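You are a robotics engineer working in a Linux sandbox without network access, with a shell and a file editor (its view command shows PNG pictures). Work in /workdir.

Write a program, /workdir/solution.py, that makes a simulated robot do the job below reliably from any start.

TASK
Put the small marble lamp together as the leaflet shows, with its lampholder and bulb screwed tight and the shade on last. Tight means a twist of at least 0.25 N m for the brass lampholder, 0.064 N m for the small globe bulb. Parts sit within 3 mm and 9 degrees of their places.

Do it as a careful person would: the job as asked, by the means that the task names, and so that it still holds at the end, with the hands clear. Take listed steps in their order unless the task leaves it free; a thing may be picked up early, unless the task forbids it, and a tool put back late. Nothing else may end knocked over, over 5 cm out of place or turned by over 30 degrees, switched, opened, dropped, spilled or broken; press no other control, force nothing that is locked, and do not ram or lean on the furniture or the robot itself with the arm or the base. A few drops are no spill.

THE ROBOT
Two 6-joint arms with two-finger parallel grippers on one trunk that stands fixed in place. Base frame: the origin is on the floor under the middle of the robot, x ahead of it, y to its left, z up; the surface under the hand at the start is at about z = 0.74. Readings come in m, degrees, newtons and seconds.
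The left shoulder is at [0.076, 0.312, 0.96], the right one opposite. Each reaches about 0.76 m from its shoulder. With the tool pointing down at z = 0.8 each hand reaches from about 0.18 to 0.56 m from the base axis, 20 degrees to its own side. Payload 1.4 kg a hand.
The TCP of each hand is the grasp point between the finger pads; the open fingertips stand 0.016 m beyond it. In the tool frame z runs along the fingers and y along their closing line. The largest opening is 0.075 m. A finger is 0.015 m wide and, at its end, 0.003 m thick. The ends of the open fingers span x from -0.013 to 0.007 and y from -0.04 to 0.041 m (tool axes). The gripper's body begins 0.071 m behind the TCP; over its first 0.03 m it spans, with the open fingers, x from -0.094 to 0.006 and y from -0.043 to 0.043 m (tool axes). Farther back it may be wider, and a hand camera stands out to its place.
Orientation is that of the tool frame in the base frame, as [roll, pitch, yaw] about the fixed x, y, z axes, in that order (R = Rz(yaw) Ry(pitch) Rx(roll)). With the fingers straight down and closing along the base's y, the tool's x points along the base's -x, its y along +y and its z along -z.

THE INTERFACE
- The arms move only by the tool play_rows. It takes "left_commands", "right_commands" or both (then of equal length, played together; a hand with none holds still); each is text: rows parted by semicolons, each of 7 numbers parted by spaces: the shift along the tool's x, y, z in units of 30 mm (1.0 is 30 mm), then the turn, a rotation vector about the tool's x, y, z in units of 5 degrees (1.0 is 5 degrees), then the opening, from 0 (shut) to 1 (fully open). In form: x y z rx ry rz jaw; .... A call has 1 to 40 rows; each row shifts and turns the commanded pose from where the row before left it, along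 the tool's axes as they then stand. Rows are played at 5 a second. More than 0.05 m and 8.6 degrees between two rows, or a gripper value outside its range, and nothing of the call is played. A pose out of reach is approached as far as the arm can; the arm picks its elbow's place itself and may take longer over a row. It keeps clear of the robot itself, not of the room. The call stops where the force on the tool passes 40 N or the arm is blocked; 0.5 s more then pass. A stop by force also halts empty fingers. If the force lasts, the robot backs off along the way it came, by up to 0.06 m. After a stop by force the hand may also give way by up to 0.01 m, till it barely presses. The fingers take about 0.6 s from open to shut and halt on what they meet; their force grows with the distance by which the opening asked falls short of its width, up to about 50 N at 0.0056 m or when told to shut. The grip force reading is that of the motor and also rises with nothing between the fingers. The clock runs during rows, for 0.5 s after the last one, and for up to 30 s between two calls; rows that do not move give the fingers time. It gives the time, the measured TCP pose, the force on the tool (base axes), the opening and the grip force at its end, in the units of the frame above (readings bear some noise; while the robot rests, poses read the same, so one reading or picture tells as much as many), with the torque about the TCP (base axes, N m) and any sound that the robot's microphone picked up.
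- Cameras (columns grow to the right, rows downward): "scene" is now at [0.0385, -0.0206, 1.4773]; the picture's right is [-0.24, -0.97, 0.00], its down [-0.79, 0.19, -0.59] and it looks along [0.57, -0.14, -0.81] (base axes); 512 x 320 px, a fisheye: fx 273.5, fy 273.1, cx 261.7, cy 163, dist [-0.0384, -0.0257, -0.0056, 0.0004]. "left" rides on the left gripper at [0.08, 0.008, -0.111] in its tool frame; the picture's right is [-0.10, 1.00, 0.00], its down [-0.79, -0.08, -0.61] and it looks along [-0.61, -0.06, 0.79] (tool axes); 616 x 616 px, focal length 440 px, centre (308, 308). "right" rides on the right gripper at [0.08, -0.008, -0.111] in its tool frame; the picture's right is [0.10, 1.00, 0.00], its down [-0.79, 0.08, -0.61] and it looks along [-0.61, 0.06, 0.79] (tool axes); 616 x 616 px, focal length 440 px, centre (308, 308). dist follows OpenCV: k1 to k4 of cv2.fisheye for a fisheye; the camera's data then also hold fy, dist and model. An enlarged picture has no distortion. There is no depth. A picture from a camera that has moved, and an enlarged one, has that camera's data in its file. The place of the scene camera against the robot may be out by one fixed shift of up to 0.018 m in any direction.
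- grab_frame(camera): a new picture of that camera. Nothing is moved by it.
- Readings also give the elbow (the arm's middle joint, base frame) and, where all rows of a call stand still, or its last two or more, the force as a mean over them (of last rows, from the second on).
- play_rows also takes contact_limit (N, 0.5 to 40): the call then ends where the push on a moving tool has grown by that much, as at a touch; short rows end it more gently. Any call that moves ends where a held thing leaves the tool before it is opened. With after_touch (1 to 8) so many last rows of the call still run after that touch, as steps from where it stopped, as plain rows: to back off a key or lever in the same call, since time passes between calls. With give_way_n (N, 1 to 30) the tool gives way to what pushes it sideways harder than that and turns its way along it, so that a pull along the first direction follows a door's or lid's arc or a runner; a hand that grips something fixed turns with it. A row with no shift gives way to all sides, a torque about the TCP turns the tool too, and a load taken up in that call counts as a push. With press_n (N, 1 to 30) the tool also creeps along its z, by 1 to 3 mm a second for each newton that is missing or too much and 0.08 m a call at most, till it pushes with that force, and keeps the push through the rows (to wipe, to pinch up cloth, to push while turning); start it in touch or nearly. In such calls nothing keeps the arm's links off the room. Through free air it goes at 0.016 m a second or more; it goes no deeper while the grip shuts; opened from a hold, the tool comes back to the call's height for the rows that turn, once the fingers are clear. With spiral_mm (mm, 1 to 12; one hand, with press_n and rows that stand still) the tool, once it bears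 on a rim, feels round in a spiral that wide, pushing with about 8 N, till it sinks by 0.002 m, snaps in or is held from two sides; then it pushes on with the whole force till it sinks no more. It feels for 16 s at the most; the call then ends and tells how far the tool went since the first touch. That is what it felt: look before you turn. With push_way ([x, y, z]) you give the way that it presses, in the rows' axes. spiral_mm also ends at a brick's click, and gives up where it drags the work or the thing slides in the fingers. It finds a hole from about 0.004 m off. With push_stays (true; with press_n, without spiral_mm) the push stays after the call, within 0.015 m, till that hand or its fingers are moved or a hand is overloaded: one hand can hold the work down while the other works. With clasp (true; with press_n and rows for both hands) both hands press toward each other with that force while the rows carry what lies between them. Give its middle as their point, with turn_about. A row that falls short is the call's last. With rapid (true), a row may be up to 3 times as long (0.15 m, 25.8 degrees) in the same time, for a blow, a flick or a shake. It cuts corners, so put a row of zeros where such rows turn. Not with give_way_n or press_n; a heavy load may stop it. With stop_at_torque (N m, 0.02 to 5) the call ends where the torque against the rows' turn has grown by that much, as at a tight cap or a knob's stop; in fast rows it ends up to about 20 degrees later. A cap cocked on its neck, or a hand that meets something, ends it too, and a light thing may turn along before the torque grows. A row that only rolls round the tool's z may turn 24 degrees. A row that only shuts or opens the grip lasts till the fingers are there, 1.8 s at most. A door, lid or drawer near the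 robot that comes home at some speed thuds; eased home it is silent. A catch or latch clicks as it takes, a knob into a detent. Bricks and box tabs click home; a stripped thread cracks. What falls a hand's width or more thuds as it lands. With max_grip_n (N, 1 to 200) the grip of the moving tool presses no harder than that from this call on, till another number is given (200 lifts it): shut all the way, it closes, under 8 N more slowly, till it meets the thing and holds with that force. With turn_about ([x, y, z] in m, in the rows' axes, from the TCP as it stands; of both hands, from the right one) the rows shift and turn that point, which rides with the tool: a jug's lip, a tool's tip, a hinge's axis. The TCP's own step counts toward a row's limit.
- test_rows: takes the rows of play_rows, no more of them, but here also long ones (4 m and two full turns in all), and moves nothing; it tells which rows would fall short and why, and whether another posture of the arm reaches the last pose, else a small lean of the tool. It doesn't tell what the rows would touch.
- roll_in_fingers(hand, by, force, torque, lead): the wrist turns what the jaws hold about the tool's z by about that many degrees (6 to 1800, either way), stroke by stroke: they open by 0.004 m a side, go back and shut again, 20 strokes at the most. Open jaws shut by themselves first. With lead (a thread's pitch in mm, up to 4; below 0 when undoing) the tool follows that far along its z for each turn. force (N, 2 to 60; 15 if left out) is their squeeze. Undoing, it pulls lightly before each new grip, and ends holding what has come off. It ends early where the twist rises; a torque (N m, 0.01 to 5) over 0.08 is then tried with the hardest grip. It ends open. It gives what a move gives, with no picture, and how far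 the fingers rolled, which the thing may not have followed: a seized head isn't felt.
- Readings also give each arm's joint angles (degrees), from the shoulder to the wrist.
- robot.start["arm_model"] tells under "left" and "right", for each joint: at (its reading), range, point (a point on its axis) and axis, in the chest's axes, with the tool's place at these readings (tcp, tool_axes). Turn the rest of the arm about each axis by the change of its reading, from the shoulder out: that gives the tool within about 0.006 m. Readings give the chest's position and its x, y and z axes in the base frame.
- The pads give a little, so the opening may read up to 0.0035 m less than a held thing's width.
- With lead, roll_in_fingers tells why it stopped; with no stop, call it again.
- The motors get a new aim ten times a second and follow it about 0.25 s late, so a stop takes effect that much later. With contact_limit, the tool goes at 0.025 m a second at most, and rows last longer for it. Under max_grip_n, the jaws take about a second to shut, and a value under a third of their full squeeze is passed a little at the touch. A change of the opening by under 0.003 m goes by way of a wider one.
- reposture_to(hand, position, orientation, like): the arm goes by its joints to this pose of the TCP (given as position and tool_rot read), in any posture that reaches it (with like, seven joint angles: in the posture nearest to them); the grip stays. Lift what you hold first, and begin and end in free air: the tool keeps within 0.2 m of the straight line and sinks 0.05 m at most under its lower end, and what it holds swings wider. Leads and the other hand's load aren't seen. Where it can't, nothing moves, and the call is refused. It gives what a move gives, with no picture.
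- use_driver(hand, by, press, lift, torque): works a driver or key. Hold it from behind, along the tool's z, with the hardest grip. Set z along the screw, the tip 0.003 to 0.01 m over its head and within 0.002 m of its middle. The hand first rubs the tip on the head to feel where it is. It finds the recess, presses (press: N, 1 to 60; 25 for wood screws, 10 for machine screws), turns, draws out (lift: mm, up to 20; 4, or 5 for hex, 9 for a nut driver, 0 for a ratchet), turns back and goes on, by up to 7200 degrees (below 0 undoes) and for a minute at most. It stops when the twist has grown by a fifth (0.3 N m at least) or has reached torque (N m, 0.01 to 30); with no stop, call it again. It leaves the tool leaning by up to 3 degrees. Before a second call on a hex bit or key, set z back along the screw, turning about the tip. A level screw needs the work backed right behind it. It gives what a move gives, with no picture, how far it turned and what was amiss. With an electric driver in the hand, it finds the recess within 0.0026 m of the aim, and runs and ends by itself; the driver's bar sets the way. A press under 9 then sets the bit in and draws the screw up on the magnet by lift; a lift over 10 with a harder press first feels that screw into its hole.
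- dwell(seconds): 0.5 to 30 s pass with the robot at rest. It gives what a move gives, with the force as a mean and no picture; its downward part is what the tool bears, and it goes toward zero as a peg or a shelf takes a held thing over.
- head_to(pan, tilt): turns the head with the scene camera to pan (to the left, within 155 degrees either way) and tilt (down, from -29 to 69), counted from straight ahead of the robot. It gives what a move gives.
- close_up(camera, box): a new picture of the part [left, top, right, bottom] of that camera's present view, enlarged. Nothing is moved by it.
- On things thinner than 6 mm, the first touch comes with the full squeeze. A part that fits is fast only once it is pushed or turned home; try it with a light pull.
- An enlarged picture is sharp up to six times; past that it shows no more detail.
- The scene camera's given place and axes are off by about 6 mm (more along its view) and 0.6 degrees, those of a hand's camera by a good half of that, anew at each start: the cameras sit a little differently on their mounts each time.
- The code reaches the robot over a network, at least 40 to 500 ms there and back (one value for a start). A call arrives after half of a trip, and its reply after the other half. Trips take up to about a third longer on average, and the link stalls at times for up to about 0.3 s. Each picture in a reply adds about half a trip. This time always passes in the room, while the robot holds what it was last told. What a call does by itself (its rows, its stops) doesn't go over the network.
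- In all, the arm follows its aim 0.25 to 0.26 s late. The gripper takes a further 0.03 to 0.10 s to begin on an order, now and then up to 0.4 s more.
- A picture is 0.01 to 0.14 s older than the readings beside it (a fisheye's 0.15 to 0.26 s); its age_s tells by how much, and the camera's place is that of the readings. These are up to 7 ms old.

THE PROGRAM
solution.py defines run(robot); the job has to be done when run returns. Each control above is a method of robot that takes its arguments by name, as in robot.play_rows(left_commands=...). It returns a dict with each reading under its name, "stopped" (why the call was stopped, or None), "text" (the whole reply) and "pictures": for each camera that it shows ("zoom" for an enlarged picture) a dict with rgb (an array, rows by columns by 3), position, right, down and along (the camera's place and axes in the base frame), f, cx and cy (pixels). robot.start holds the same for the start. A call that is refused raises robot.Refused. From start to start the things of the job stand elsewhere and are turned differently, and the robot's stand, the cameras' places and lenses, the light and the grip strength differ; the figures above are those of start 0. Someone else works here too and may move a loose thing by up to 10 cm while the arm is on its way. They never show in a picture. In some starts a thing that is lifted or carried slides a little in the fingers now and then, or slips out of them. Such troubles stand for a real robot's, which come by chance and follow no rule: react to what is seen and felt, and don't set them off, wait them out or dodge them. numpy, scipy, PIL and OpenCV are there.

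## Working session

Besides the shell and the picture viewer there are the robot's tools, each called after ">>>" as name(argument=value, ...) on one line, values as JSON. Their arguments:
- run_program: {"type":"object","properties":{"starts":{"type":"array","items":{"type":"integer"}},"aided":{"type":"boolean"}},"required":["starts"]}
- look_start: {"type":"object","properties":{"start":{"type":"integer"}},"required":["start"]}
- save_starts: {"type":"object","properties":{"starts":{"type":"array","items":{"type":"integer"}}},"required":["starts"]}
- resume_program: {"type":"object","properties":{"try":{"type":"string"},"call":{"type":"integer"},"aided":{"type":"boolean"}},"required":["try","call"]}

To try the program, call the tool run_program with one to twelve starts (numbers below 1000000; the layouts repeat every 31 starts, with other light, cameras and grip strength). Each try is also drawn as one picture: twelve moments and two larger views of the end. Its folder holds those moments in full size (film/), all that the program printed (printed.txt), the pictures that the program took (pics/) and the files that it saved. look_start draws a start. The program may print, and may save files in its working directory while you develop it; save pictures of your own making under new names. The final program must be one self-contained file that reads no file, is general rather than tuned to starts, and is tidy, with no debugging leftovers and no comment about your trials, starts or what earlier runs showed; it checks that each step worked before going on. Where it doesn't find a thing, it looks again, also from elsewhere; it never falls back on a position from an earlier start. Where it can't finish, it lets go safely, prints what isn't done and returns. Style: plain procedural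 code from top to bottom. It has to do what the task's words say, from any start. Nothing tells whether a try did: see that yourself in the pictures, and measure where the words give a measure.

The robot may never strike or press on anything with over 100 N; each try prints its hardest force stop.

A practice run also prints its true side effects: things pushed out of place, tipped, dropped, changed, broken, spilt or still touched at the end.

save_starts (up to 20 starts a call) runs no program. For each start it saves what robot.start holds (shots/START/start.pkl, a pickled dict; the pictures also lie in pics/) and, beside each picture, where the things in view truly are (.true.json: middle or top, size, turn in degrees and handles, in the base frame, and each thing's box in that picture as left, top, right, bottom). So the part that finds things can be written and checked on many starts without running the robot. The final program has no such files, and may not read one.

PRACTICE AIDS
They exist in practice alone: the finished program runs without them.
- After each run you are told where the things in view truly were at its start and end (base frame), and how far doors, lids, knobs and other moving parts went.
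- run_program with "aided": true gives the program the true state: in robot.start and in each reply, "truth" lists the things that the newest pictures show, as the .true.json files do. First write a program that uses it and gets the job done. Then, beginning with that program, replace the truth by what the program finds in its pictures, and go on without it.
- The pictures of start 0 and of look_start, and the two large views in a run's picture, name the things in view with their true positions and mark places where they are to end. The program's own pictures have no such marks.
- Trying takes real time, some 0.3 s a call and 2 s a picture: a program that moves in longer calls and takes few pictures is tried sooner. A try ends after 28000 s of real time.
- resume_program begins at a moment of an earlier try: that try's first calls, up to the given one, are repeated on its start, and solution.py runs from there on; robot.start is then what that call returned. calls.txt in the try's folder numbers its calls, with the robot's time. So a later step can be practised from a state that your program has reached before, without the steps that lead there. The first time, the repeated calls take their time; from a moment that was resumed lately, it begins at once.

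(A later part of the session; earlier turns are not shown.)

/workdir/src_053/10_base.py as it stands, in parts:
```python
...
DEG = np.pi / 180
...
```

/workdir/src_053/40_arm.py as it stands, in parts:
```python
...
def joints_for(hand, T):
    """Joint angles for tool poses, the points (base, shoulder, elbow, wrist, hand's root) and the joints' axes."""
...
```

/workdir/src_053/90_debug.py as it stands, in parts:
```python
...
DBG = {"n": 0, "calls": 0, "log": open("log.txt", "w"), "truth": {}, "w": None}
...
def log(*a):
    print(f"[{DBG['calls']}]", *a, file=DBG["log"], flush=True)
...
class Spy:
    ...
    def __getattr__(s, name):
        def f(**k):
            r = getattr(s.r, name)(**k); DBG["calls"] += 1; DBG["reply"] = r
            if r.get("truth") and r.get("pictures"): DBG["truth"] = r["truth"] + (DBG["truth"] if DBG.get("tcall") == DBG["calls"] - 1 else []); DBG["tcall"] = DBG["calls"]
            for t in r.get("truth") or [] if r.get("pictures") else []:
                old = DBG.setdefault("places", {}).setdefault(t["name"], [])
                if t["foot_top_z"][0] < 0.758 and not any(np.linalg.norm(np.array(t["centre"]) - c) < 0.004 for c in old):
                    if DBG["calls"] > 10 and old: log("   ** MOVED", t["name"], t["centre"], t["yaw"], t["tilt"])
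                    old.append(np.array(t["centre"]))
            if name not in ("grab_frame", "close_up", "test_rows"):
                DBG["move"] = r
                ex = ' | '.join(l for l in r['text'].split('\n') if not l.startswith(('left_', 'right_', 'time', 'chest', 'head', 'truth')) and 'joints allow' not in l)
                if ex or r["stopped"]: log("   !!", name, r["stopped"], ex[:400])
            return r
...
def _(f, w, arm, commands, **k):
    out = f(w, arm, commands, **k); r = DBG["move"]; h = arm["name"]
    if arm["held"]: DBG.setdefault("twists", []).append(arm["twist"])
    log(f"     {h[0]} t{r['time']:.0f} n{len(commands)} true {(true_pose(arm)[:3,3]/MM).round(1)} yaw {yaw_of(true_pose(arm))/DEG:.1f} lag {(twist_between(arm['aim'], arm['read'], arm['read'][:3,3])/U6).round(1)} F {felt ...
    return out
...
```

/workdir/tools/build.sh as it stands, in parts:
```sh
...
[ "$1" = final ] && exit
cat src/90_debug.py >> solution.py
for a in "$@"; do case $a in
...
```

>>> run_program(starts=[279,280,16,17,18,19,20,21,22,23,24,25])

```text
start 279: the program ran to its end; ended at 1024 s after 801 calls; force stops 0; side effects: none; picture: runs/054_start279/film.png
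truly, at the start (base frame, m): tall marble taper middle [0.612, 0.143, 0.77], turned 130.0 degrees; brass band middle [0.54, 0.315, 0.757], turned -90.0 degrees; brass band middle [0.54, 0.245, 0.757], turned -90.0 degrees; brass band middle [0.54, 0.175, 0.757], turned -90.0 degrees; green marble block middle [0.685, 0.233, 0.747], turned 110.0 degrees; green marble block middle [0.332, 0.318, 0.747], turned -158.0 degrees; flared marble block middle [0.301, -0.144, 0.765], turned -124.0 degrees; small linen lampshade middle [0.532, -0.312, 0.785], turned -80.0 degrees; brass lampholder middle [0.552, -0.157, 0.759], turned 78.0 degrees; small globe bulb middle [0.351, -0.49, 0.772], turned 176.0 degrees
truly, at the end (base frame, m): tall marble taper middle [0.455, -0.03, 0.794], turned 89.0 degrees; brass band middle [0.455, -0.03, 0.845], turned 179.0 degrees; brass band middle [0.455, -0.03, 0.826], turned 179.0 degrees; brass band middle [0.455, -0.03, 0.864], turned -180.0 degrees; green marble block middle [0.455, -0.03, 0.836], turned -1.0 degrees; flared marble block middle [0.455, -0.03, 0.892], turned -90.0 degrees; small linen lampshade middle [0.454, -0.029, 0.978], turned 29.0 degrees; brass lampholder middle [0.455, -0.03, 0.936], turned 142.0 degrees; small globe bulb middle [0.455, -0.03, 0.971], turned -3.0 degrees
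After 2 of 10 parts: the green isn't where it should be.
After 4 of 10 parts: the hand can't get down to the green.
After 6 of 10 parts: the right arm stopped: stopped in row 12 (right hand): the held thing left the tool; the commanded pose is now the measured one.
The holder is tight: 0.46 N m, against 0.08 N m running free.
The bulb is tight: 0.31 N m, against 0.05 N m running free.
The lamp is put together.

start 280: the program ran to its end; ended at 1073 s after 724 calls; force stops 0; side effects: none; picture: runs/054_start280/film.png
truly, at the start (base frame, m): tall marble taper middle [0.423, 0.469, 0.77], turned 144.0 degrees; brass band middle [0.49, 0.365, 0.757], turned -90.0 degrees; brass band middle [0.49, 0.295, 0.757], turned -90.0 degrees; brass band middle [0.49, 0.225, 0.757], turned -90.0 degrees; green marble block middle [0.252, 0.089, 0.747], turned 93.0 degrees; green marble block middle [0.609, 0.276, 0.747], turned -12.0 degrees; flared marble block middle [0.261, -0.001, 0.765], turned 99.0 degrees; small linen lampshade middle [0.612, -0.254, 0.785], turned 98.0 degrees; brass lampholder middle [0.242, -0.243, 0.759], turned -146.0 degrees; small globe bulb middle [0.315, -0.094, 0.772], turned 22.0 degrees; marble lamp foot middle [0.405, 0.02, 0.835], turned -90.0 degrees
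truly, at the end (base frame, m): tall marble taper middle [0.405, 0.019, 0.794], turned -1.0 degrees; brass band middle [0.405, 0.019, 0.826], turned 179.0 degrees; brass band middle [0.405, 0.019, 0.864], turned 179.0 degrees; green marble block middle [0.405, 0.019, 0.836], turned 89.0 degrees; flared marble block middle [0.405, 0.019, 0.892], turned 89.0 degrees; small linen lampshade middle [0.406, 0.018, 0.978], turned 151.0 degrees; brass lampholder middle [0.405, 0.02, 0.936], turned 159.0 degrees; small globe bulb middle [0.405, 0.02, 0.971], turned 120.0 degrees
The holder is tight: 0.57 N m, against 0.08 N m running free.
After 8 of 10 parts: the bulb isn't where it should be.
The bulb is tight: 0.48 N m, against 0.06 N m running free.
The lamp is put together.

start 16: the program ran to its end; ended at 985 s after 804 calls; force stops 0; side effects: none; picture: runs/054_start16/film.png
truly, at the start (base frame, m): tall marble taper middle [0.563, 0.049, 0.77], turned 25.0 degrees; brass band middle [0.49, 0.315, 0.757], turned -90.0 degrees; brass band middle [0.49, 0.245, 0.757], turned -90.0 degrees; brass band middle [0.49, 0.175, 0.757], turned -90.0 degrees; green marble block middle [0.286, 0.005, 0.747], turned -72.0 degrees; green marble block middle [0.342, 0.257, 0.747], turned 41.0 degrees; flared marble block middle [0.356, 0.169, 0.765], turned -22.0 degrees; small linen lampshade middle [0.475, -0.344, 0.785], turned 139.0 degrees; brass lampholder middle [0.247, -0.407, 0.759], turned -172.0 degrees; small globe bulb middle [0.309, -0.317, 0.772], turned 177.0 degrees; marble lamp foot middle [0.405, -0.03, 0.835], turned -90.0 degrees
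truly, at the end (base frame, m): tall marble taper middle [0.406, -0.03, 0.794], turned 0.0 degrees; brass band middle [0.406, -0.03, 0.826], turned 180.0 degrees; brass band middle [0.406, -0.03, 0.864], turned 180.0 degrees; green marble block middle [0.405, -0.03, 0.836], turned -90.0 degrees; flared marble block middle [0.406, -0.03, 0.892], turned -91.0 degrees; small linen lampshade middle [0.406, -0.03, 0.978], turned -88.0 degrees; brass lampholder middle [0.405, -0.03, 0.936], turned -10.0 degrees; small globe bulb middle [0.405, -0.03, 0.971], turned -30.0 degrees
After 2 of 10 parts: the left arm stopped: stopped in row 3 (left hand): the held thing left the tool; the commanded pose is now the measured one.
After 7 of 10 parts: the right arm stopped: stopped in row 2 (right hand): the held thing left the tool; the commanded pose is now the measured one.
The holder is tight: 0.39 N m, against 0.06 N m running free.
The bulb is tight: 0.33 N m, against 0.05 N m running free.
The lamp is put together.

start 17: the program ran to its end; ended at 1214 s after 765 calls; force stops 0; side effects: none; picture: runs/054_start17/film.png
truly, at the start (base frame, m): tall marble taper middle [0.374, 0.005, 0.77], turned 139.0 degrees; brass band middle [0.59, 0.295, 0.757], turned -90.0 degrees; brass band middle [0.59, 0.225, 0.757], turned -90.0 degrees; green marble block middle [0.384, 0.167, 0.747], turned 117.0 degrees; green marble block middle [0.394, 0.253, 0.747], turned 127.0 degrees; flared marble block middle [0.458, 0.141, 0.765], turned -176.0 degrees; small linen lampshade middle [0.572, -0.178, 0.785], turned -97.0 degrees; brass lampholder middle [0.357, -0.118, 0.759], turned -150.0 degrees; small globe bulb middle [0.651, -0.331, 0.772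], turned 66.0 degrees; marble lamp foot middle [0.505, 0.02, 0.835], turned -90.0 degrees
truly, at the end (base frame, m): tall marble taper middle [0.505, 0.02, 0.794], turned 89.0 degrees; brass band middle [0.505, 0.02, 0.826], turned 179.0 degrees; brass band middle [0.505, 0.02, 0.845], turned 179.0 degrees; green marble block middle [0.505, 0.02, 0.836], turned -1.0 degrees; green marble block middle [0.505, 0.02, 0.855], turned -1.0 degrees; flared marble block middle [0.505, 0.02, 0.892], turned 89.0 degrees; small linen lampshade middle [0.505, 0.021, 0.978], turned -89.0 degrees; brass lampholder middle [0.505, 0.02, 0.936], turned -106.0 degrees; small globe bulb middle [0.505, 0.02, 0.971], turned 109.0 degrees
The holder is tight: 0.39 N m, against 0.07 N m running free.
The bulb is tight: 0.46 N m, against 0.06 N m running free.
The lamp is put together.

start 18: the program ran to its end; ended at 1165 s after 951 calls; force stops 0; side effects: none; picture: runs/054_start18/film.png
truly, at the start (base frame, m): tall marble taper middle [0.375, 0.277, 0.77], turned -177.0 degrees; brass band middle [0.49, 0.315, 0.757], turned -90.0 degrees; brass band middle [0.49, 0.245, 0.757], turned -90.0 degrees; brass band middle [0.49, 0.175, 0.757], turned -90.0 degrees; green marble block middle [0.266, 0.347, 0.747], turned -123.0 degrees; green marble block middle [0.487, 0.464, 0.747], turned 19.0 degrees; flared marble block middle [0.57, -0.101, 0.765], turned 20.0 degrees; small linen lampshade middle [0.495, -0.365, 0.785], turned -110.0 degrees; brass lampholder middle [0.273, -0.269, 0.759], turned 62.0 degrees; small globe bulb middle [0.268, -0.383, 0.772], turned 53.0 degrees; marble lamp foot middle [0.405, -0.03, 0.835], turned -90.0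 degrees
truly, at the end (base frame, m): tall marble taper middle [0.405, -0.03, 0.794], turned 180.0 degrees; brass band middle [0.405, -0.03, 0.864], turned 180.0 degrees; brass band middle [0.405, -0.03, 0.845], turned 180.0 degrees; brass band middle [0.405, -0.03, 0.826], turned -180.0 degrees; green marble block middle [0.405, -0.03, 0.855], turned 180.0 degrees; green marble block middle [0.405, -0.03, 0.836], turned -90.0 degrees; flared marble block middle [0.405, -0.03, 0.892], turned 89.0 degrees; small linen lampshade middle [0.406, -0.029, 0.978], turned 32.0 degrees; brass lampholder middle [0.405, -0.03, 0.936], turned 56.0 degrees; small globe bulb middle [0.405, -0.03, 0.971], turned -136.0 degrees
After 4 of 10 parts: the left arm stopped: out of reach.
After 4 of 10 parts: the left arm stopped: out of reach.
After 4 of 10 parts: the left arm stopped: out of reach.
After 4 of 10 parts: the left arm stopped: out of reach.
After 4 of 10 parts: the left arm stopped: out of reach.
After 4 of 10 parts: the left arm stopped: out of reach.
After 4 of 10 parts: the hand can't get down to the green.
After 5 of 10 parts: the left arm stopped: stopped in row 3 (left hand): the held thing left the tool; the commanded pose is now the measured one.
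The holder is tight: 0.57 N m, against 0.09 N m running free.
The bulb is tight: 0.42 N m, against 0.06 N m running free.
The lamp is put together.

start 19: the program ran to its end; ended at 1161 s after 763 calls; force stops 0; side effects: none; picture: runs/054_start19/film.png
truly, at the start (base frame, m): tall marble taper middle [0.337, 0.191, 0.77], turned 14.0 degrees; brass band middle [0.54, 0.415, 0.757], turned -90.0 degrees; brass band middle [0.54, 0.345, 0.757], turned -90.0 degrees; brass band middle [0.54, 0.275, 0.757], turned -90.0 degrees; green marble block middle [0.353, 0.398, 0.747], turned 108.0 degrees; green marble block middle [0.347, 0.294, 0.747], turned 77.0 degrees; flared marble block middle [0.344, -0.111, 0.765], turned -60.0 degrees; small linen lampshade middle [0.577, -0.308, 0.785], turned -168.0 degrees; brass lampholder middle [0.503, -0.08, 0.759], turned 13.0 degrees; small globe bulb middle [0.354, -0.272, 0.772], turned 10.0 degrees; marble lamp foot middle [0.455, 0.07, 0.835], turned -90.0 degrees
truly, at the end (base frame, m): tall marble taper middle [0.455, 0.07, 0.794], turned -1.0 degrees; brass band middle [0.455, 0.07, 0.826], turned 179.0 degrees; brass band middle [0.455, 0.07, 0.845], turned 180.0 degrees; brass band middle [0.455, 0.07, 0.864], turned 179.0 degrees; green marble block middle [0.455, 0.07, 0.855], turned 0.0 degrees; green marble block middle [0.455, 0.07, 0.836], turned -90.0 degrees; flared marble block middle [0.455, 0.07, 0.892], turned -90.0 degrees; small linen lampshade middle [0.457, 0.07, 0.978], turned -83.0 degrees; brass lampholder middle [0.455, 0.07, 0.936], turned 59.0 degrees; small globe bulb middle [0.455, 0.07, 0.971], turned 129.0 degrees
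The holder is tight: 0.46 N m, against 0.08 N m running free.
The bulb is tight: 0.37 N m, against 0.05 N m running free.
The lamp is put together.

start 20: the program ran to its end; ended at 1193 s after 767 calls; force stops 0; side effects: none; picture: runs/054_start20/film.png
truly, at the start (base frame, m): tall marble taper middle [0.399, 0.018, 0.77], turned 132.0 degrees; brass band middle [0.59, 0.215, 0.757], turned -90.0 degrees; brass band middle [0.59, 0.145, 0.757], turned -90.0 degrees; brass band middle [0.59, 0.075, 0.757], turned -90.0 degrees; green marble block middle [0.464, 0.099, 0.747], turned 171.0 degrees; green marble block middle [0.41, 0.125, 0.747], turned 89.0 degrees; flared marble block middle [0.49, -0.264, 0.765], turned 0.0 degrees; small linen lampshade middle [0.648, -0.415, 0.785], turned -158.0 degrees; brass lampholder middle [0.405, -0.325, 0.759], turned -157.0 degrees; small globe bulb middle [0.352, -0.424, 0.772], turned 34.0 degrees; marble lamp foot middle [0.505, -0.13, 0.835], turned -90.0 degrees
truly, at the end (base frame, m): tall marble taper middle [0.505, -0.13, 0.794], turned 180.0 degrees; brass band middle [0.504, -0.13, 0.864], turned 0.0 degrees; brass band middle [0.505, -0.13, 0.845], turned 0.0 degrees; brass band middle [0.504, -0.131, 0.826], turned 0.0 degrees; green marble block middle [0.505, -0.131, 0.836], turned -90.0 degrees; green marble block middle [0.504, -0.13, 0.855], turned 179.0 degrees; flared marble block middle [0.504, -0.13, 0.892], turned 89.0 degrees; small linen lampshade middle [0.504, -0.13, 0.978], turned -90.0 degrees; brass lampholder middle [0.505, -0.13, 0.936], turned -60.0 degrees; small globe bulb middle [0.505, -0.13, 0.971], turned 154.0 degrees
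The holder is tight: 0.45 N m, against 0.07 N m running free.
The bulb is tight: 0.35 N m, against 0.05 N m running free.
The lamp is put together.

start 21: the program ran to its end; ended at 976 s after 741 calls; force stops 0; side effects: none; picture: runs/054_start21/film.png
truly, at the start (base frame, m): tall marble taper middle [0.355, 0.34, 0.77], turned 174.0 degrees; brass band middle [0.59, 0.315, 0.757], turned -90.0 degrees; brass band middle [0.59, 0.245, 0.757], turned -90.0 degrees; brass band middle [0.59, 0.175, 0.757], turned -90.0 degrees; green marble block middle [0.482, 0.188, 0.747], turned -153.0 degrees; green marble block middle [0.358, 0.068, 0.747], turned -98.0 degrees; flared marble block middle [0.374, -0.09, 0.765], turned 144.0 degrees; small linen lampshade middle [0.541, -0.241, 0.785], turned 24.0 degrees; brass lampholder middle [0.518, -0.428, 0.759], turned 27.0 degrees; small globe bulb middle [0.375, -0.397, 0.772], turned -44.0 degrees
truly, at the end (base frame, m): tall marble taper middle [0.505, -0.03, 0.794], turned 89.0 degrees; brass band middle [0.505, -0.03, 0.864], turned 180.0 degrees; brass band middle [0.505, -0.03, 0.826], turned 179.0 degrees; brass band middle [0.505, -0.03, 0.845], turned 179.0 degrees; green marble block middle [0.505, -0.03, 0.855], turned -90.0 degrees; green marble block middle [0.505, -0.03, 0.836], turned -1.0 degrees; small linen lampshade middle [0.505, -0.029, 0.978], turned 33.0 degrees; brass lampholder middle [0.505, -0.03, 0.936], turned 119.0 degrees; small globe bulb middle [0.505, -0.03, 0.971], turned 72.0 degrees
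The holder is tight: 0.50 N m, against 0.07 N m running free.
The bulb is tight: 0.42 N m, against 0.05 N m running free.
The lamp is put together.

start 22: the program ran to its end; ended at 1259 s after 741 calls; force stops 0; side effects: none; picture: runs/054_start22/film.png
truly, at the start (base frame, m): tall marble taper middle [0.383, 0.318, 0.77], turned -75.0 degrees; brass band middle [0.49, 0.315, 0.757], turned -90.0 degrees; brass band middle [0.49, 0.245, 0.757], turned -90.0 degrees; brass band middle [0.49, 0.175, 0.757], turned -90.0 degrees; green marble block middle [0.288, 0.405, 0.747], turned -150.0 degrees; green marble block middle [0.35, 0.144, 0.747], turned -140.0 degrees; flared marble block middle [0.258, 0.018, 0.765], turned 101.0 degrees; small linen lampshade middle [0.566, -0.358, 0.785], turned -175.0 degrees; brass lampholder middle [0.553, -0.025, 0.759], turned -77.0 degrees; small globe bulb middle [0.42, -0.226, 0.772], turned -90.0 degrees; marble lamp foot middle [0.405, -0.03, 0.835], turned -90.0 degrees
truly, at the end (base frame, m): tall marble taper middle [0.405, -0.03, 0.794], turned -91.0 degrees; brass band middle [0.404, -0.03, 0.864], turned 179.0 degrees; brass band middle [0.404, -0.03, 0.826], turned 179.0 degrees; small linen lampshade middle [0.404, -0.028, 0.978], turned -89.0 degrees; brass lampholder middle [0.405, -0.03, 0.936], turned -61.0 degrees; small globe bulb middle [0.405, -0.03, 0.971], turned 44.0 degrees
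After 7 of 10 parts: the holder isn't where it should be.
The holder is tight: 0.57 N m, against 0.07 N m running free.
The bulb is tight: 0.52 N m, against 0.05 N m running free.
The lamp is put together.

start 23: the program ran to its end; ended at 1016 s after 728 calls; force stops 0; side effects: none; picture: runs/054_start23/film.png
truly, at the start (base frame, m): tall marble taper middle [0.425, 0.159, 0.77], turned -69.0 degrees; brass band middle [0.54, 0.365, 0.757], turned -90.0 degrees; brass band middle [0.54, 0.295, 0.757], turned -90.0 degrees; brass band middle [0.54, 0.225, 0.757], turned -90.0 degrees; green marble block middle [0.522, 0.462, 0.747], turned 64.0 degrees; green marble block middle [0.341, 0.181, 0.747], turned 78.0 degrees; flared marble block middle [0.445, -0.111, 0.765], turned -180.0 degrees; small linen lampshade middle [0.566, -0.236, 0.785], turned -84.0 degrees; brass lampholder middle [0.31, -0.06, 0.759], turned 48.0 degrees; small globe bulb middle [0.58, -0.043, 0.772], turned 60.0 degrees; marble lamp foot middle [0.455, 0.02, 0.835], turned -90.0 degrees
truly, at the end (base frame, m): tall marble taper middle [0.455, 0.019, 0.794], turned -91.0 degrees; brass band middle [0.455, 0.019, 0.864], turned 180.0 degrees; brass band middle [0.455, 0.02, 0.826], turned 179.0 degrees; brass band middle [0.455, 0.02, 0.845], turned 180.0 degrees; green marble block middle [0.455, 0.02, 0.836], turned 89.0 degrees; flared marble block middle [0.455, 0.02, 0.892], turned 90.0 degrees; small linen lampshade middle [0.455, 0.02, 0.978], turned 32.0 degrees; brass lampholder middle [0.455, 0.02, 0.936], turned 1.0 degrees; small globe bulb middle [0.455, 0.02, 0.971], turned 121.0 degrees
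The holder is tight: 0.65 N m, against 0.08 N m running free.
The bulb is tight: 0.43 N m, against 0.05 N m running free.
The lamp is put together.

start 24: the program ran to its end; ended at 1287 s after 817 calls; force stops 0; side effects: none; picture: runs/054_start24/film.png
truly, at the start (base frame, m): tall marble taper middle [0.212, -0.052, 0.77], turned -4.0 degrees; brass band middle [0.44, 0.365, 0.757], turned -90.0 degrees; brass band middle [0.44, 0.295, 0.757], turned -90.0 degrees; brass band middle [0.44, 0.225, 0.757], turned -90.0 degrees; green marble block middle [0.283, 0.134, 0.747], turned 7.0 degrees; green marble block middle [0.398, 0.156, 0.747], turned -101.0 degrees; flared marble block middle [0.451, -0.35, 0.765], turned -107.0 degrees; small linen lampshade middle [0.404, -0.17, 0.785], turned 73.0 degrees; brass lampholder middle [0.227, -0.287, 0.759], turned 180.0 degrees; small globe bulb middle [0.2, -0.433, 0.772], turned -22.0 degrees; marble lamp foot middle [0.355, 0.02, 0.835], turned -90.0 degrees; leaflet middle [0.709, -0.045, 0.873], turned -92.0 degrees
truly, at the end (base frame, m): tall marble taper middle [0.355, 0.02, 0.794], turned 180.0 degrees; flared marble block middle [0.355, 0.02, 0.892], turned -91.0 degrees; small linen lampshade middle [0.356, 0.019, 0.978], turned 149.0 degrees; brass lampholder middle [0.355, 0.02, 0.936], turned 180.0 degrees; small globe bulb middle [0.355, 0.02, 0.971], turned -20.0 degrees
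After 2 of 10 parts: the green isn't where it should be.
After 7 of 10 parts: the holder isn't between the fingers as meant.
The holder is tight: 0.55 N m, against 0.08 N m running free.
The bulb is tight: 0.20 N m, against 0.05 N m running free.
The lamp is put together.

start 25: the program ran to its end; ended at 1025 s after 736 calls; force stops 0; side effects: none; picture: runs/054_start25/film.png
truly, at the start (base frame, m): tall marble taper middle [0.35, 0.192, 0.77], turned 80.0 degrees; brass band middle [0.44, 0.315, 0.757], turned -90.0 degrees; brass band middle [0.44, 0.245, 0.757], turned -90.0 degrees; brass band middle [0.44, 0.175, 0.757], turned -90.0 degrees; green marble block middle [0.292, 0.393, 0.747], turned 13.0 degrees; green marble block middle [0.348, 0.324, 0.747], turned -53.0 degrees; flared marble block middle [0.251, 0.109, 0.765], turned -20.0 degrees; small linen lampshade middle [0.464, -0.313, 0.785], turned 68.0 degrees; brass lampholder middle [0.2, -0.44, 0.759], turned -76.0 degrees; small globe bulb middle [0.232, -0.243, 0.772], turned -133.0 degrees; marble lamp foot middle [0.355, -0.03, 0.835], turned -90.0 degrees; leaflet middle [0.659, 0.026, 0.873], turned -96.0 degrees
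truly, at the end (base frame, m): tall marble taper middle [0.355, -0.03, 0.794], turned 90.0 degrees; flared marble block middle [0.355, -0.03, 0.892], turned 0.0 degrees; small linen lampshade middle [0.355, -0.03, 0.978], turned 150.0 degrees; brass lampholder middle [0.355, -0.03, 0.936], turned -110.0 degrees; small globe bulb middle [0.355, -0.03, 0.971], turned -90.0 degrees
The holder is tight: 0.40 N m, against 0.07 N m running free.
The bulb is tight: 0.28 N m, against 0.06 N m running free.
The lamp is put together.
```

```bash
cd /workdir; cp solution.py solution_054.py; ls runs/054_start18 | head; ls runs/054_start18/pics | wc -l; sed -n 1,3p runs/054_start18/calls.txt | cut -c1-200; grep -n -i "reach" runs/054_start18/calls.txt | head -5 | cut -c1-300; cat tools/lg.sh; cat tools/mont.py
```

```text
calls.txt
film
film.png
pics
printed.txt
solution.py
454
1 1.2 s head_to
2 8.3 s play_rows
3 12.5 s play_rows
#!/bin/bash
# lg.sh RUN [from to [moves]]
f=$(ls -d /workdir/runs/$1)/log.txt
awk -v a=${2:-0} -v b=${3:-99999} -v m=${4:-0} '{n=$1; gsub(/[\[\]]/,"",n); if ($1 ~ /^\[[0-9]+\]$/) c=n+0; if (c>=a && c<=b && (m || $2 !~ /^[lr]$/)) print}' $f | sed -E 's/ +/ /g; s/\[ /[/g; s/ \]/]/g; s/focus \[0\. 0\. 0\. 0\.\].*//; s/cpu [0-9.]+ //; s/TRUE \[[^]]*\]/TRUE/; s/[(),'"'"']//g'
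import sys, cv2, numpy as np
def mont(files, out, cols=2, size=None, label=True):
    ims=[]
    for f in files:
        im=cv2.imread(f) if isinstance(f,str) else f
        if size: 
            s=size/max(im.shape[:2]); im=cv2.resize(im,None,fx=s,fy=s,interpolation=cv2.INTER_AREA if s<1 else cv2.INTER_CUBIC)
        im=im.copy()
        if label and isinstance(f,str): cv2.putText(im,'/'.join(f.split('/')[-3::2]),(3,12),0,0.4,(0,255,255),1)
        ims.append(im)
    h=max(i.shape[0] for i in ims); w=max(i.shape[1] for i in ims)
    rows=(len(ims)+cols-1)//cols
    M=np.zeros((rows*h,cols*w,3),np.uint8)
    for k,i in enumerate(ims):
        M[(k//cols)*h:(k//cols)*h+i.shape[0],(k%cols)*w:(k%cols)*w+i.shape[1]]=i
    cv2.imwrite(out,M)
if __name__=='__main__':
    mont(sys.argv[4:],sys.argv[1],int(sys.argv[2]),int(sys.argv[3]) or None)
```

View /workdir/runs/054_start18/film.png

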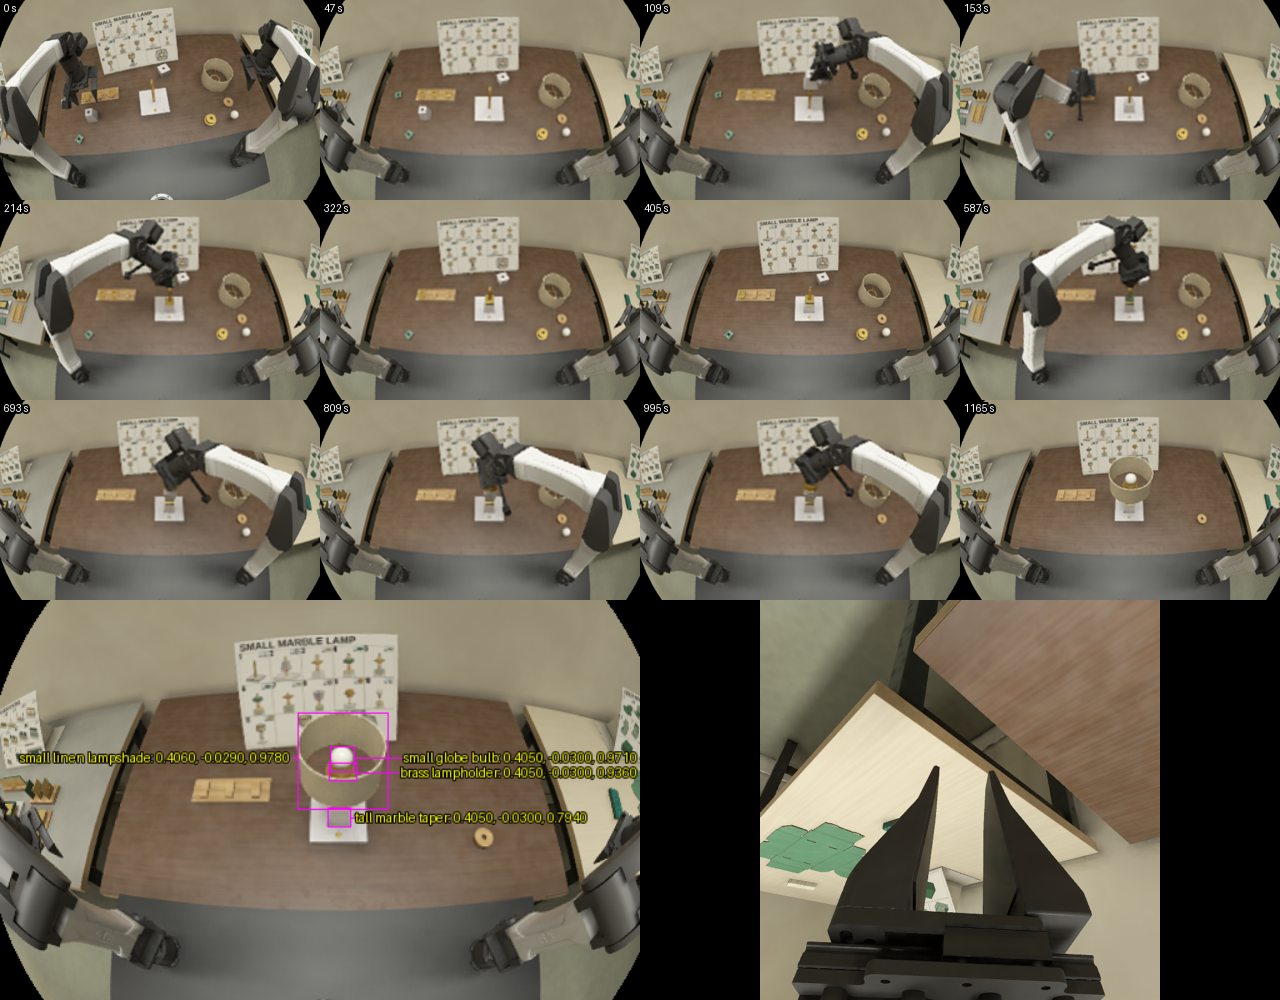

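```bash
cd /workdir; python3 - <<'E'
s=open('src/90_debug.py').read()
s=s.replace("and 'joints allow' not in l)","and ('joints allow' not in l or 'out of reach' in l))")
s=s.replace('''    if arm["held"]: DBG.setdefault("twists"''','''    if out: log("   JOINTS", r[h + "_joint angles"], "misread", (arm["misread"] / DEG).round(1), "aims", [(joints_for(h, T)[0] / DEG).round().tolist() for T in commands[-3:]]); pickle.dump(commands, open(f"aims_{DBG['calls']}.pkl", "wb"))
    if arm["held"]: DBG.setdefault("twists"''')
open('src/90_debug.py','w').write(s)
E
python3 -c "
import pickle,glob
d=pickle.load(open(sorted(glob.glob('shots/*/start.pkl'))[0],'rb')); print([k for k in d])"; tools/build.sh
```

```text
['stopped', 'text', 'time', 'left_position', 'left_tool_rot', 'left_ft_force', 'left_torque', 'left_opening', 'left_finger_force', 'left_joint angles', 'left_elbow', 'right_position', 'right_tool_rot', 'right_ft_force', 'right_torque', 'right_opening', 'right_finger_force', 'right_joint angles', 'right_elbow', 'chest position', 'chest axes', 'head pan, tilt', 'pictures', 'arm_model']
```

>>> run_program(starts=[18,19,24,279,16,49,50,55,56,48,51,53], aided=true)

```text
start 18: the program ran to its end; ended at 961 s after 775 calls; force stops 0; side effects: none; picture: runs/055_start18/film.png
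truly, at the start (base frame, m): tall marble taper middle [0.375, 0.277, 0.77], turned -177.0 degrees; brass band middle [0.49, 0.315, 0.757], turned -90.0 degrees; brass band middle [0.49, 0.245, 0.757], turned -90.0 degrees; brass band middle [0.49, 0.175, 0.757], turned -90.0 degrees; green marble block middle [0.266, 0.347, 0.747], turned -123.0 degrees; green marble block middle [0.487, 0.464, 0.747], turned 19.0 degrees; flared marble block middle [0.57, -0.101, 0.765], turned 20.0 degrees; small linen lampshade middle [0.495, -0.365, 0.785], turned -110.0 degrees; brass lampholder middle [0.273, -0.269, 0.759], turned 62.0 degrees; small globe bulb middle [0.268, -0.383, 0.772], turned 53.0 degrees; marble lamp foot middle [0.405, -0.03, 0.835], turned -90.0 degrees
truly, at the end (base frame, m): tall marble taper middle [0.405, -0.03, 0.794], turned -180.0 degrees; brass band middle [0.405, -0.03, 0.864], turned 180.0 degrees; brass band middle [0.405, -0.03, 0.826], turned 179.0 degrees; green marble block middle [0.405, -0.03, 0.855], turned 90.0 degrees; green marble block middle [0.405, -0.031, 0.836], turned -90.0 degrees; flared marble block middle [0.405, -0.03, 0.892], turned 89.0 degrees; small linen lampshade middle [0.406, -0.03, 0.978], turned 30.0 degrees; brass lampholder middle [0.405, -0.03, 0.936], turned 53.0 degrees; small globe bulb middle [0.405, -0.03, 0.971], turned -142.0 degrees
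After 4 of 10 parts: the left arm stopped: out of reach.
After 4 of 10 parts: the left arm stopped: out of reach.
After 4 of 10 parts: the left arm stopped: out of reach.
The holder is tight: 0.73 N m, against 0.07 N m running free.
The bulb is tight: 0.33 N m, against 0.05 N m running free.
The lamp is put together.

start 19: the program ran to its end; ended at 1108 s after 717 calls; force stops 0; side effects: none; picture: runs/055_start19/film.png
truly, at the start (base frame, m): tall marble taper middle [0.337, 0.191, 0.77], turned 14.0 degrees; brass band middle [0.54, 0.415, 0.757], turned -90.0 degrees; brass band middle [0.54, 0.345, 0.757], turned -90.0 degrees; brass band middle [0.54, 0.275, 0.757], turned -90.0 degrees; green marble block middle [0.353, 0.398, 0.747], turned 108.0 degrees; green marble block middle [0.347, 0.294, 0.747], turned 77.0 degrees; flared marble block middle [0.344, -0.111, 0.765], turned -60.0 degrees; small linen lampshade middle [0.577, -0.308, 0.785], turned -168.0 degrees; brass lampholder middle [0.503, -0.08, 0.759], turned 13.0 degrees; small globe bulb middle [0.354, -0.272, 0.772], turned 10.0 degrees; marble lamp foot middle [0.455, 0.07, 0.835], turned -90.0 degrees
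truly, at the end (base frame, m): tall marble taper middle [0.455, 0.07, 0.794], turned -1.0 degrees; brass band middle [0.455, 0.07, 0.826], turned -180.0 degrees; brass band middle [0.455, 0.07, 0.864], turned -180.0 degrees; brass band middle [0.455, 0.07, 0.845], turned -180.0 degrees; green marble block middle [0.455, 0.07, 0.855], turned 0.0 degrees; green marble block middle [0.455, 0.07, 0.836], turned -90.0 degrees; flared marble block middle [0.455, 0.07, 0.892], turned -90.0 degrees; small linen lampshade middle [0.456, 0.072, 0.978], turned -88.0 degrees; brass lampholder middle [0.455, 0.07, 0.936], turned 66.0 degrees; small globe bulb middle [0.455, 0.07, 0.971], turned 116.0 degrees
The holder is tight: 0.46 N m, against 0.07 N m running free.
The bulb is tight: 0.37 N m, against 0.05 N m running free.
The lamp is put together.

start 24: the program ran to its end; ended at 1216 s after 804 calls; force stops 0; side effects: none; picture: runs/055_start24/film.png
truly, at the start (base frame, m): tall marble taper middle [0.212, -0.052, 0.77], turned -4.0 degrees; brass band middle [0.44, 0.365, 0.757], turned -90.0 degrees; brass band middle [0.44, 0.295, 0.757], turned -90.0 degrees; brass band middle [0.44, 0.225, 0.757], turned -90.0 degrees; green marble block middle [0.283, 0.134, 0.747], turned 7.0 degrees; green marble block middle [0.398, 0.156, 0.747], turned -101.0 degrees; flared marble block middle [0.451, -0.35, 0.765], turned -107.0 degrees; small linen lampshade middle [0.404, -0.17, 0.785], turned 73.0 degrees; brass lampholder middle [0.227, -0.287, 0.759], turned 180.0 degrees; small globe bulb middle [0.2, -0.433, 0.772], turned -22.0 degrees; marble lamp foot middle [0.355, 0.02, 0.835], turned -90.0 degrees; leaflet middle [0.709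, -0.045, 0.873], turned -92.0 degrees
truly, at the end (base frame, m): tall marble taper middle [0.355, 0.019, 0.794], turned 180.0 degrees; flared marble block middle [0.355, 0.02, 0.892], turned -91.0 degrees; small linen lampshade middle [0.354, 0.02, 0.978], turned 149.0 degrees; brass lampholder middle [0.355, 0.02, 0.936], turned -172.0 degrees; small globe bulb middle [0.355, 0.02, 0.971], turned -10.0 degrees
The holder is tight: 0.61 N m, against 0.08 N m running free.
The bulb is tight: 0.33 N m, against 0.05 N m running free.
The lamp is put together.

start 279: the program ran to its end; ended at 944 s after 755 calls; force stops 0; side effects: none; picture: runs/055_start279/film.png
truly, at the start (base frame, m): tall marble taper middle [0.612, 0.143, 0.77], turned 130.0 degrees; brass band middle [0.54, 0.315, 0.757], turned -90.0 degrees; brass band middle [0.54, 0.245, 0.757], turned -90.0 degrees; brass band middle [0.54, 0.175, 0.757], turned -90.0 degrees; green marble block middle [0.685, 0.233, 0.747], turned 110.0 degrees; green marble block middle [0.332, 0.318, 0.747], turned -158.0 degrees; flared marble block middle [0.301, -0.144, 0.765], turned -124.0 degrees; small linen lampshade middle [0.532, -0.312, 0.785], turned -80.0 degrees; brass lampholder middle [0.552, -0.157, 0.759], turned 78.0 degrees; small globe bulb middle [0.351, -0.49, 0.772], turned 176.0 degrees
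truly, at the end (base frame, m): tall marble taper middle [0.455, -0.03, 0.794], turned 89.0 degrees; brass band middle [0.455, -0.031, 0.845], turned 180.0 degrees; brass band middle [0.455, -0.03, 0.826], turned 179.0 degrees; brass band middle [0.455, -0.03, 0.864], turned 179.0 degrees; green marble block middle [0.455, -0.03, 0.836], turned -1.0 degrees; flared marble block middle [0.455, -0.03, 0.892], turned -91.0 degrees; small linen lampshade middle [0.454, -0.03, 0.978], turned 29.0 degrees; brass lampholder middle [0.455, -0.03, 0.936], turned 143.0 degrees; small globe bulb middle [0.455, -0.03, 0.971], turned -49.0 degrees
After 2 of 10 parts: the green isn't where it should be.
The holder is tight: 0.38 N m, against 0.07 N m running free.
The bulb is tight: 0.45 N m, against 0.06 N m running free.
The lamp is put together.

start 16: the program ran to its end; ended at 1251 s after 1026 calls; force stops 0; side effects: none; picture: runs/055_start16/film.png
truly, at the start (base frame, m): tall marble taper middle [0.563, 0.049, 0.77], turned 25.0 degrees; brass band middle [0.49, 0.315, 0.757], turned -90.0 degrees; brass band middle [0.49, 0.245, 0.757], turned -90.0 degrees; brass band middle [0.49, 0.175, 0.757], turned -90.0 degrees; green marble block middle [0.286, 0.005, 0.747], turned -72.0 degrees; green marble block middle [0.342, 0.257, 0.747], turned 41.0 degrees; flared marble block middle [0.356, 0.169, 0.765], turned -22.0 degrees; small linen lampshade middle [0.475, -0.344, 0.785], turned 139.0 degrees; brass lampholder middle [0.247, -0.407, 0.759], turned -172.0 degrees; small globe bulb middle [0.309, -0.317, 0.772], turned 177.0 degrees; marble lamp foot middle [0.405, -0.03, 0.835], turned -90.0 degrees
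truly, at the end (base frame, m): tall marble taper middle [0.405, -0.03, 0.794], turned -1.0 degrees; brass band middle [0.405, -0.03, 0.826], turned 179.0 degrees; brass band middle [0.405, -0.03, 0.864], turned 179.0 degrees; green marble block middle [0.405, -0.03, 0.836], turned -1.0 degrees; flared marble block middle [0.405, -0.03, 0.892], turned -90.0 degrees; small linen lampshade middle [0.405, -0.029, 0.978], turned -89.0 degrees; brass lampholder middle [0.405, -0.03, 0.936], turned -40.0 degrees; small globe bulb middle [0.405, -0.03, 0.971], turned -30.0 degrees
After 3 of 10 parts: the band isn't where it should be.
After 3 of 10 parts: the left arm stopped: stopped in row 3 (left hand): the held thing left the tool; the commanded pose is now the measured one.
After 3 of 10 parts: the band isn't between the fingers as meant.
After 5 of 10 parts: the band isn't between the fingers as meant.
After 5 of 10 parts: the band isn't between the fingers as meant.
After 7 of 10 parts: the right arm stopped: stopped in row 14 (right hand): the held thing left the tool; the commanded pose is now the measured one.
The holder is tight: 0.46 N m, against 0.08 N m running free.
The bulb is tight: 0.37 N m, against 0.05 N m running free.
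After 9 of 10 parts: the shade doesn't go down.
The lamp is put together.

start 49: the program ran to its end; ended at 1495 s after 873 calls; force stops 0; side effects: none; picture: runs/055_start49/film.png
truly, at the start (base frame, m): tall marble taper middle [0.375, 0.277, 0.77], turned -177.0 degrees; brass band middle [0.49, 0.315, 0.757], turned -90.0 degrees; brass band middle [0.49, 0.245, 0.757], turned -90.0 degrees; brass band middle [0.49, 0.175, 0.757], turned -90.0 degrees; green marble block middle [0.266, 0.347, 0.747], turned -123.0 degrees; green marble block middle [0.487, 0.464, 0.747], turned 19.0 degrees; flared marble block middle [0.57, -0.101, 0.765], turned 20.0 degrees; small linen lampshade middle [0.495, -0.365, 0.785], turned -110.0 degrees; brass lampholder middle [0.273, -0.269, 0.759], turned 62.0 degrees; small globe bulb middle [0.268, -0.383, 0.772], turned 53.0 degrees; marble lamp foot middle [0.405, -0.03, 0.835], turned -90.0 degrees
truly, at the end (base frame, m): tall marble taper middle [0.405, -0.03, 0.794], turned -180.0 degrees; brass band middle [0.405, -0.031, 0.826], turned 180.0 degrees; flared marble block middle [0.405, -0.03, 0.892], turned -180.0 degrees; small linen lampshade middle [0.406, -0.031, 0.978], turned -89.0 degrees; brass lampholder middle [0.405, -0.03, 0.936], turned 53.0 degrees; small globe bulb middle [0.405, -0.03, 0.971], turned -139.0 degrees
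After 6 of 10 parts: the right arm stopped: stopped in row 1 (right hand): the held thing left the tool; the commanded pose is now the measured one.
After 6 of 10 parts: the right arm stopped: stopped in row 13 (right hand): the held thing left the tool; the commanded pose is now the measured one.
After 6 of 10 parts: the flared isn't where it should be.
The holder is tight: 0.57 N m, against 0.07 N m running free.
The bulb is tight: 0.42 N m, against 0.05 N m running free.
The lamp is put together.

start 50: the program ran to its end; ended at 1122 s after 731 calls; force stops 0; side effects: none; picture: runs/055_start50/film.png
truly, at the start (base frame, m): tall marble taper middle [0.338, 0.191, 0.77], turned 14.0 degrees; brass band middle [0.54, 0.345, 0.757], turned -90.0 degrees; brass band middle [0.54, 0.275, 0.757], turned -90.0 degrees; green marble block middle [0.354, 0.398, 0.747], turned 108.0 degrees; green marble block middle [0.347, 0.294, 0.747], turned 77.0 degrees; flared marble block middle [0.344, -0.111, 0.765], turned -60.0 degrees; small linen lampshade middle [0.577, -0.308, 0.785], turned -168.0 degrees; brass lampholder middle [0.503, -0.08, 0.759], turned 13.0 degrees; small globe bulb middle [0.354, -0.272, 0.772], turned 10.0 degrees; marble lamp foot middle [0.455, 0.07, 0.835], turned -90.0 degrees
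truly, at the end (base frame, m): tall marble taper middle [0.455, 0.07, 0.794], turned -1.0 degrees; brass band middle [0.455, 0.07, 0.864], turned 179.0 degrees; brass band middle [0.455, 0.07, 0.826], turned 179.0 degrees; brass band middle [0.455, 0.07, 0.845], turned 180.0 degrees; green marble block middle [0.455, 0.069, 0.855], turned 0.0 degrees; green marble block middle [0.455, 0.07, 0.836], turned -91.0 degrees; flared marble block middle [0.455, 0.07, 0.892], turned -90.0 degrees; small linen lampshade middle [0.456, 0.071, 0.978], turned -91.0 degrees; brass lampholder middle [0.455, 0.07, 0.936], turned 79.0 degrees; small globe bulb middle [0.455, 0.07, 0.971], turned 24.0 degrees
The holder is tight: 0.46 N m, against 0.07 N m running free.
The bulb is tight: 0.64 N m, against 0.05 N m running free.
The lamp is put together.

start 55: the program ran to its end; ended at 1237 s after 856 calls; force stops 0; side effects: none; picture: runs/055_start55/film.png
truly, at the start (base frame, m): tall marble taper middle [0.212, -0.052, 0.77], turned -4.0 degrees; brass band middle [0.44, 0.365, 0.757], turned -90.0 degrees; brass band middle [0.44, 0.295, 0.757], turned -90.0 degrees; brass band middle [0.44, 0.225, 0.757], turned -90.0 degrees; green marble block middle [0.283, 0.134, 0.747], turned 7.0 degrees; green marble block middle [0.398, 0.156, 0.747], turned -101.0 degrees; flared marble block middle [0.451, -0.35, 0.765], turned -107.0 degrees; small linen lampshade middle [0.404, -0.17, 0.785], turned 73.0 degrees; brass lampholder middle [0.227, -0.287, 0.759], turned 180.0 degrees; small globe bulb middle [0.2, -0.433, 0.772], turned -22.0 degrees; marble lamp foot middle [0.355, 0.02, 0.835], turned -90.0 degrees; leaflet middle [0.709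, -0.045, 0.873], turned -92.0 degrees
truly, at the end (base frame, m): tall marble taper middle [0.356, 0.019, 0.794], turned -91.0 degrees; flared marble block middle [0.355, 0.02, 0.891], turned -91.0 degrees; small linen lampshade middle [0.354, 0.019, 0.977], turned 153.0 degrees; brass lampholder middle [0.355, 0.02, 0.935], turned 100.0 degrees; small globe bulb middle [0.355, 0.02, 0.971], turned 3.0 degrees
After 4 of 10 parts: the left arm stopped: stopped in row 11 (left hand): the held thing left the tool; the commanded pose is now the measured one.
The holder is tight: 0.58 N m, against 0.07 N m running free.
The bulb is tight: 0.38 N m, against 0.05 N m running free.
The lamp is put together.

start 56: the program ran to its end; ended at 1104 s after 742 calls; force stops 0; side effects: none; picture: runs/055_start56/film.png
truly, at the start (base frame, m): tall marble taper middle [0.35, 0.192, 0.77], turned 80.0 degrees; brass band middle [0.44, 0.315, 0.757], turned -90.0 degrees; brass band middle [0.44, 0.245, 0.757], turned -90.0 degrees; brass band middle [0.44, 0.175, 0.757], turned -90.0 degrees; green marble block middle [0.292, 0.393, 0.747], turned 13.0 degrees; green marble block middle [0.348, 0.324, 0.747], turned -53.0 degrees; flared marble block middle [0.251, 0.109, 0.765], turned -20.0 degrees; small linen lampshade middle [0.464, -0.313, 0.785], turned 68.0 degrees; small globe bulb middle [0.232, -0.243, 0.772], turned -133.0 degrees; marble lamp foot middle [0.355, -0.03, 0.835], turned -90.0 degrees; leaflet middle [0.659, 0.026, 0.873], turned -96.0 degrees
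truly, at the end (base frame, m): tall marble taper middle [0.355, -0.03, 0.794], turned 90.0 degrees; brass band middle [0.355, -0.031, 0.826], turned 180.0 degrees; flared marble block middle [0.355, -0.031, 0.892], turned -1.0 degrees; small linen lampshade middle [0.356, -0.031, 0.978], turned 153.0 degrees; brass lampholder middle [0.355, -0.03, 0.936], turned -124.0 degrees; small globe bulb middle [0.355, -0.03, 0.971], turned -85.0 degrees
The holder is tight: 0.71 N m, against 0.08 N m running free.
The bulb is tight: 0.24 N m, against 0.06 N m running free.
The lamp is put together.

start 48: the program ran to its end; ended at 1198 s after 756 calls; force stops 0; side effects: none; picture: runs/055_start48/film.png
truly, at the start (base frame, m): tall marble taper middle [0.374, 0.005, 0.77], turned 139.0 degrees; brass band middle [0.59, 0.365, 0.757], turned -90.0 degrees; brass band middle [0.59, 0.295, 0.757], turned -90.0 degrees; brass band middle [0.59, 0.225, 0.757], turned -90.0 degrees; green marble block middle [0.384, 0.167, 0.747], turned 117.0 degrees; green marble block middle [0.394, 0.253, 0.747], turned 127.0 degrees; flared marble block middle [0.458, 0.141, 0.765], turned -176.0 degrees; small linen lampshade middle [0.573, -0.178, 0.785], turned -97.0 degrees; brass lampholder middle [0.357, -0.118, 0.759], turned -150.0 degrees; small globe bulb middle [0.651, -0.331, 0.772], turned 66.0 degrees; marble lamp foot middle [0.505, 0.02, 0.835], turned -90.0 degrees
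truly, at the end (base frame, m): tall marble taper middle [0.505, 0.02, 0.794], turned 90.0 degrees; brass band middle [0.505, 0.02, 0.826], turned -180.0 degrees; brass band middle [0.505, 0.02, 0.845], turned 180.0 degrees; green marble block middle [0.505, 0.02, 0.855], turned 0.0 degrees; green marble block middle [0.505, 0.02, 0.836], turned 0.0 degrees; flared marble block middle [0.505, 0.02, 0.892], turned 89.0 degrees; small linen lampshade middle [0.504, 0.022, 0.978], turned -89.0 degrees; brass lampholder middle [0.505, 0.02, 0.936], turned -64.0 degrees; small globe bulb middle [0.505, 0.02, 0.971], turned 101.0 degrees
The holder is tight: 0.44 N m, against 0.07 N m running free.
The bulb is tight: 0.42 N m, against 0.06 N m running free.
The lamp is put together.

start 51: the program ran to its end; ended at 1003 s after 769 calls; force stops 0; side effects: none; picture: runs/055_start51/film.png
truly, at the start (base frame, m): tall marble taper middle [0.399, 0.018, 0.77], turned 132.0 degrees; brass band middle [0.59, 0.215, 0.757], turned -90.0 degrees; brass band middle [0.59, 0.145, 0.757], turned -90.0 degrees; brass band middle [0.59, 0.075, 0.757], turned -90.0 degrees; green marble block middle [0.464, 0.099, 0.747], turned 171.0 degrees; green marble block middle [0.41, 0.125, 0.747], turned 89.0 degrees; flared marble block middle [0.49, -0.264, 0.765], turned 0.0 degrees; small linen lampshade middle [0.648, -0.415, 0.785], turned -158.0 degrees; brass lampholder middle [0.405, -0.325, 0.759], turned -157.0 degrees; small globe bulb middle [0.352, -0.424, 0.772], turned 34.0 degrees; marble lamp foot middle [0.505, -0.13, 0.835], turned -90.0 degrees
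truly, at the end (base frame, m): tall marble taper middle [0.505, -0.13, 0.794], turned 180.0 degrees; brass band middle [0.505, -0.13, 0.864], turned -1.0 degrees; brass band middle [0.505, -0.13, 0.845], turned 179.0 degrees; brass band middle [0.505, -0.13, 0.826], turned 0.0 degrees; green marble block middle [0.505, -0.13, 0.855], turned -90.0 degrees; green marble block middle [0.505, -0.13, 0.836], turned 180.0 degrees; small linen lampshade middle [0.505, -0.129, 0.978], turned -89.0 degrees; brass lampholder middle [0.505, -0.13, 0.936], turned -59.0 degrees; small globe bulb middle [0.505, -0.13, 0.971], turned 157.0 degrees
The holder is tight: 0.46 N m, against 0.07 N m running free.
The bulb is tight: 0.32 N m, against 0.05 N m running free.
The lamp is put together.

start 53: the program ran to its end; ended at 984 s after 746 calls; force stops 0; side effects: none; picture: runs/055_start53/film.png
truly, at the start (base frame, m): tall marble taper middle [0.383, 0.318, 0.77], turned -75.0 degrees; brass band middle [0.49, 0.315, 0.757], turned -90.0 degrees; brass band middle [0.49, 0.245, 0.757], turned -90.0 degrees; brass band middle [0.49, 0.175, 0.757], turned -90.0 degrees; green marble block middle [0.288, 0.405, 0.747], turned -150.0 degrees; green marble block middle [0.35, 0.144, 0.747], turned -141.0 degrees; flared marble block middle [0.258, 0.017, 0.765], turned 101.0 degrees; small linen lampshade middle [0.566, -0.358, 0.785], turned -175.0 degrees; brass lampholder middle [0.553, -0.026, 0.759], turned -78.0 degrees; small globe bulb middle [0.42, -0.226, 0.772], turned -90.0 degrees; marble lamp foot middle [0.405, -0.03, 0.835], turned -90.0 degrees
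truly, at the end (base frame, m): tall marble taper middle [0.405, -0.03, 0.794], turned -90.0 degrees; brass band middle [0.405, -0.03, 0.864], turned 179.0 degrees; brass band middle [0.405, -0.031, 0.826], turned 180.0 degrees; green marble block middle [0.405, -0.03, 0.855], turned 180.0 degrees; green marble block middle [0.405, -0.03, 0.836], turned 180.0 degrees; small linen lampshade middle [0.406, -0.029, 0.978], turned -89.0 degrees; brass lampholder middle [0.405, -0.03, 0.936], turned -70.0 degrees; small globe bulb middle [0.405, -0.03, 0.971], turned 29.0 degrees
The holder is tight: 0.64 N m, against 0.06 N m running free.
The bulb is tight: 0.30 N m, against 0.04 N m running free.
The lamp is put together.
```

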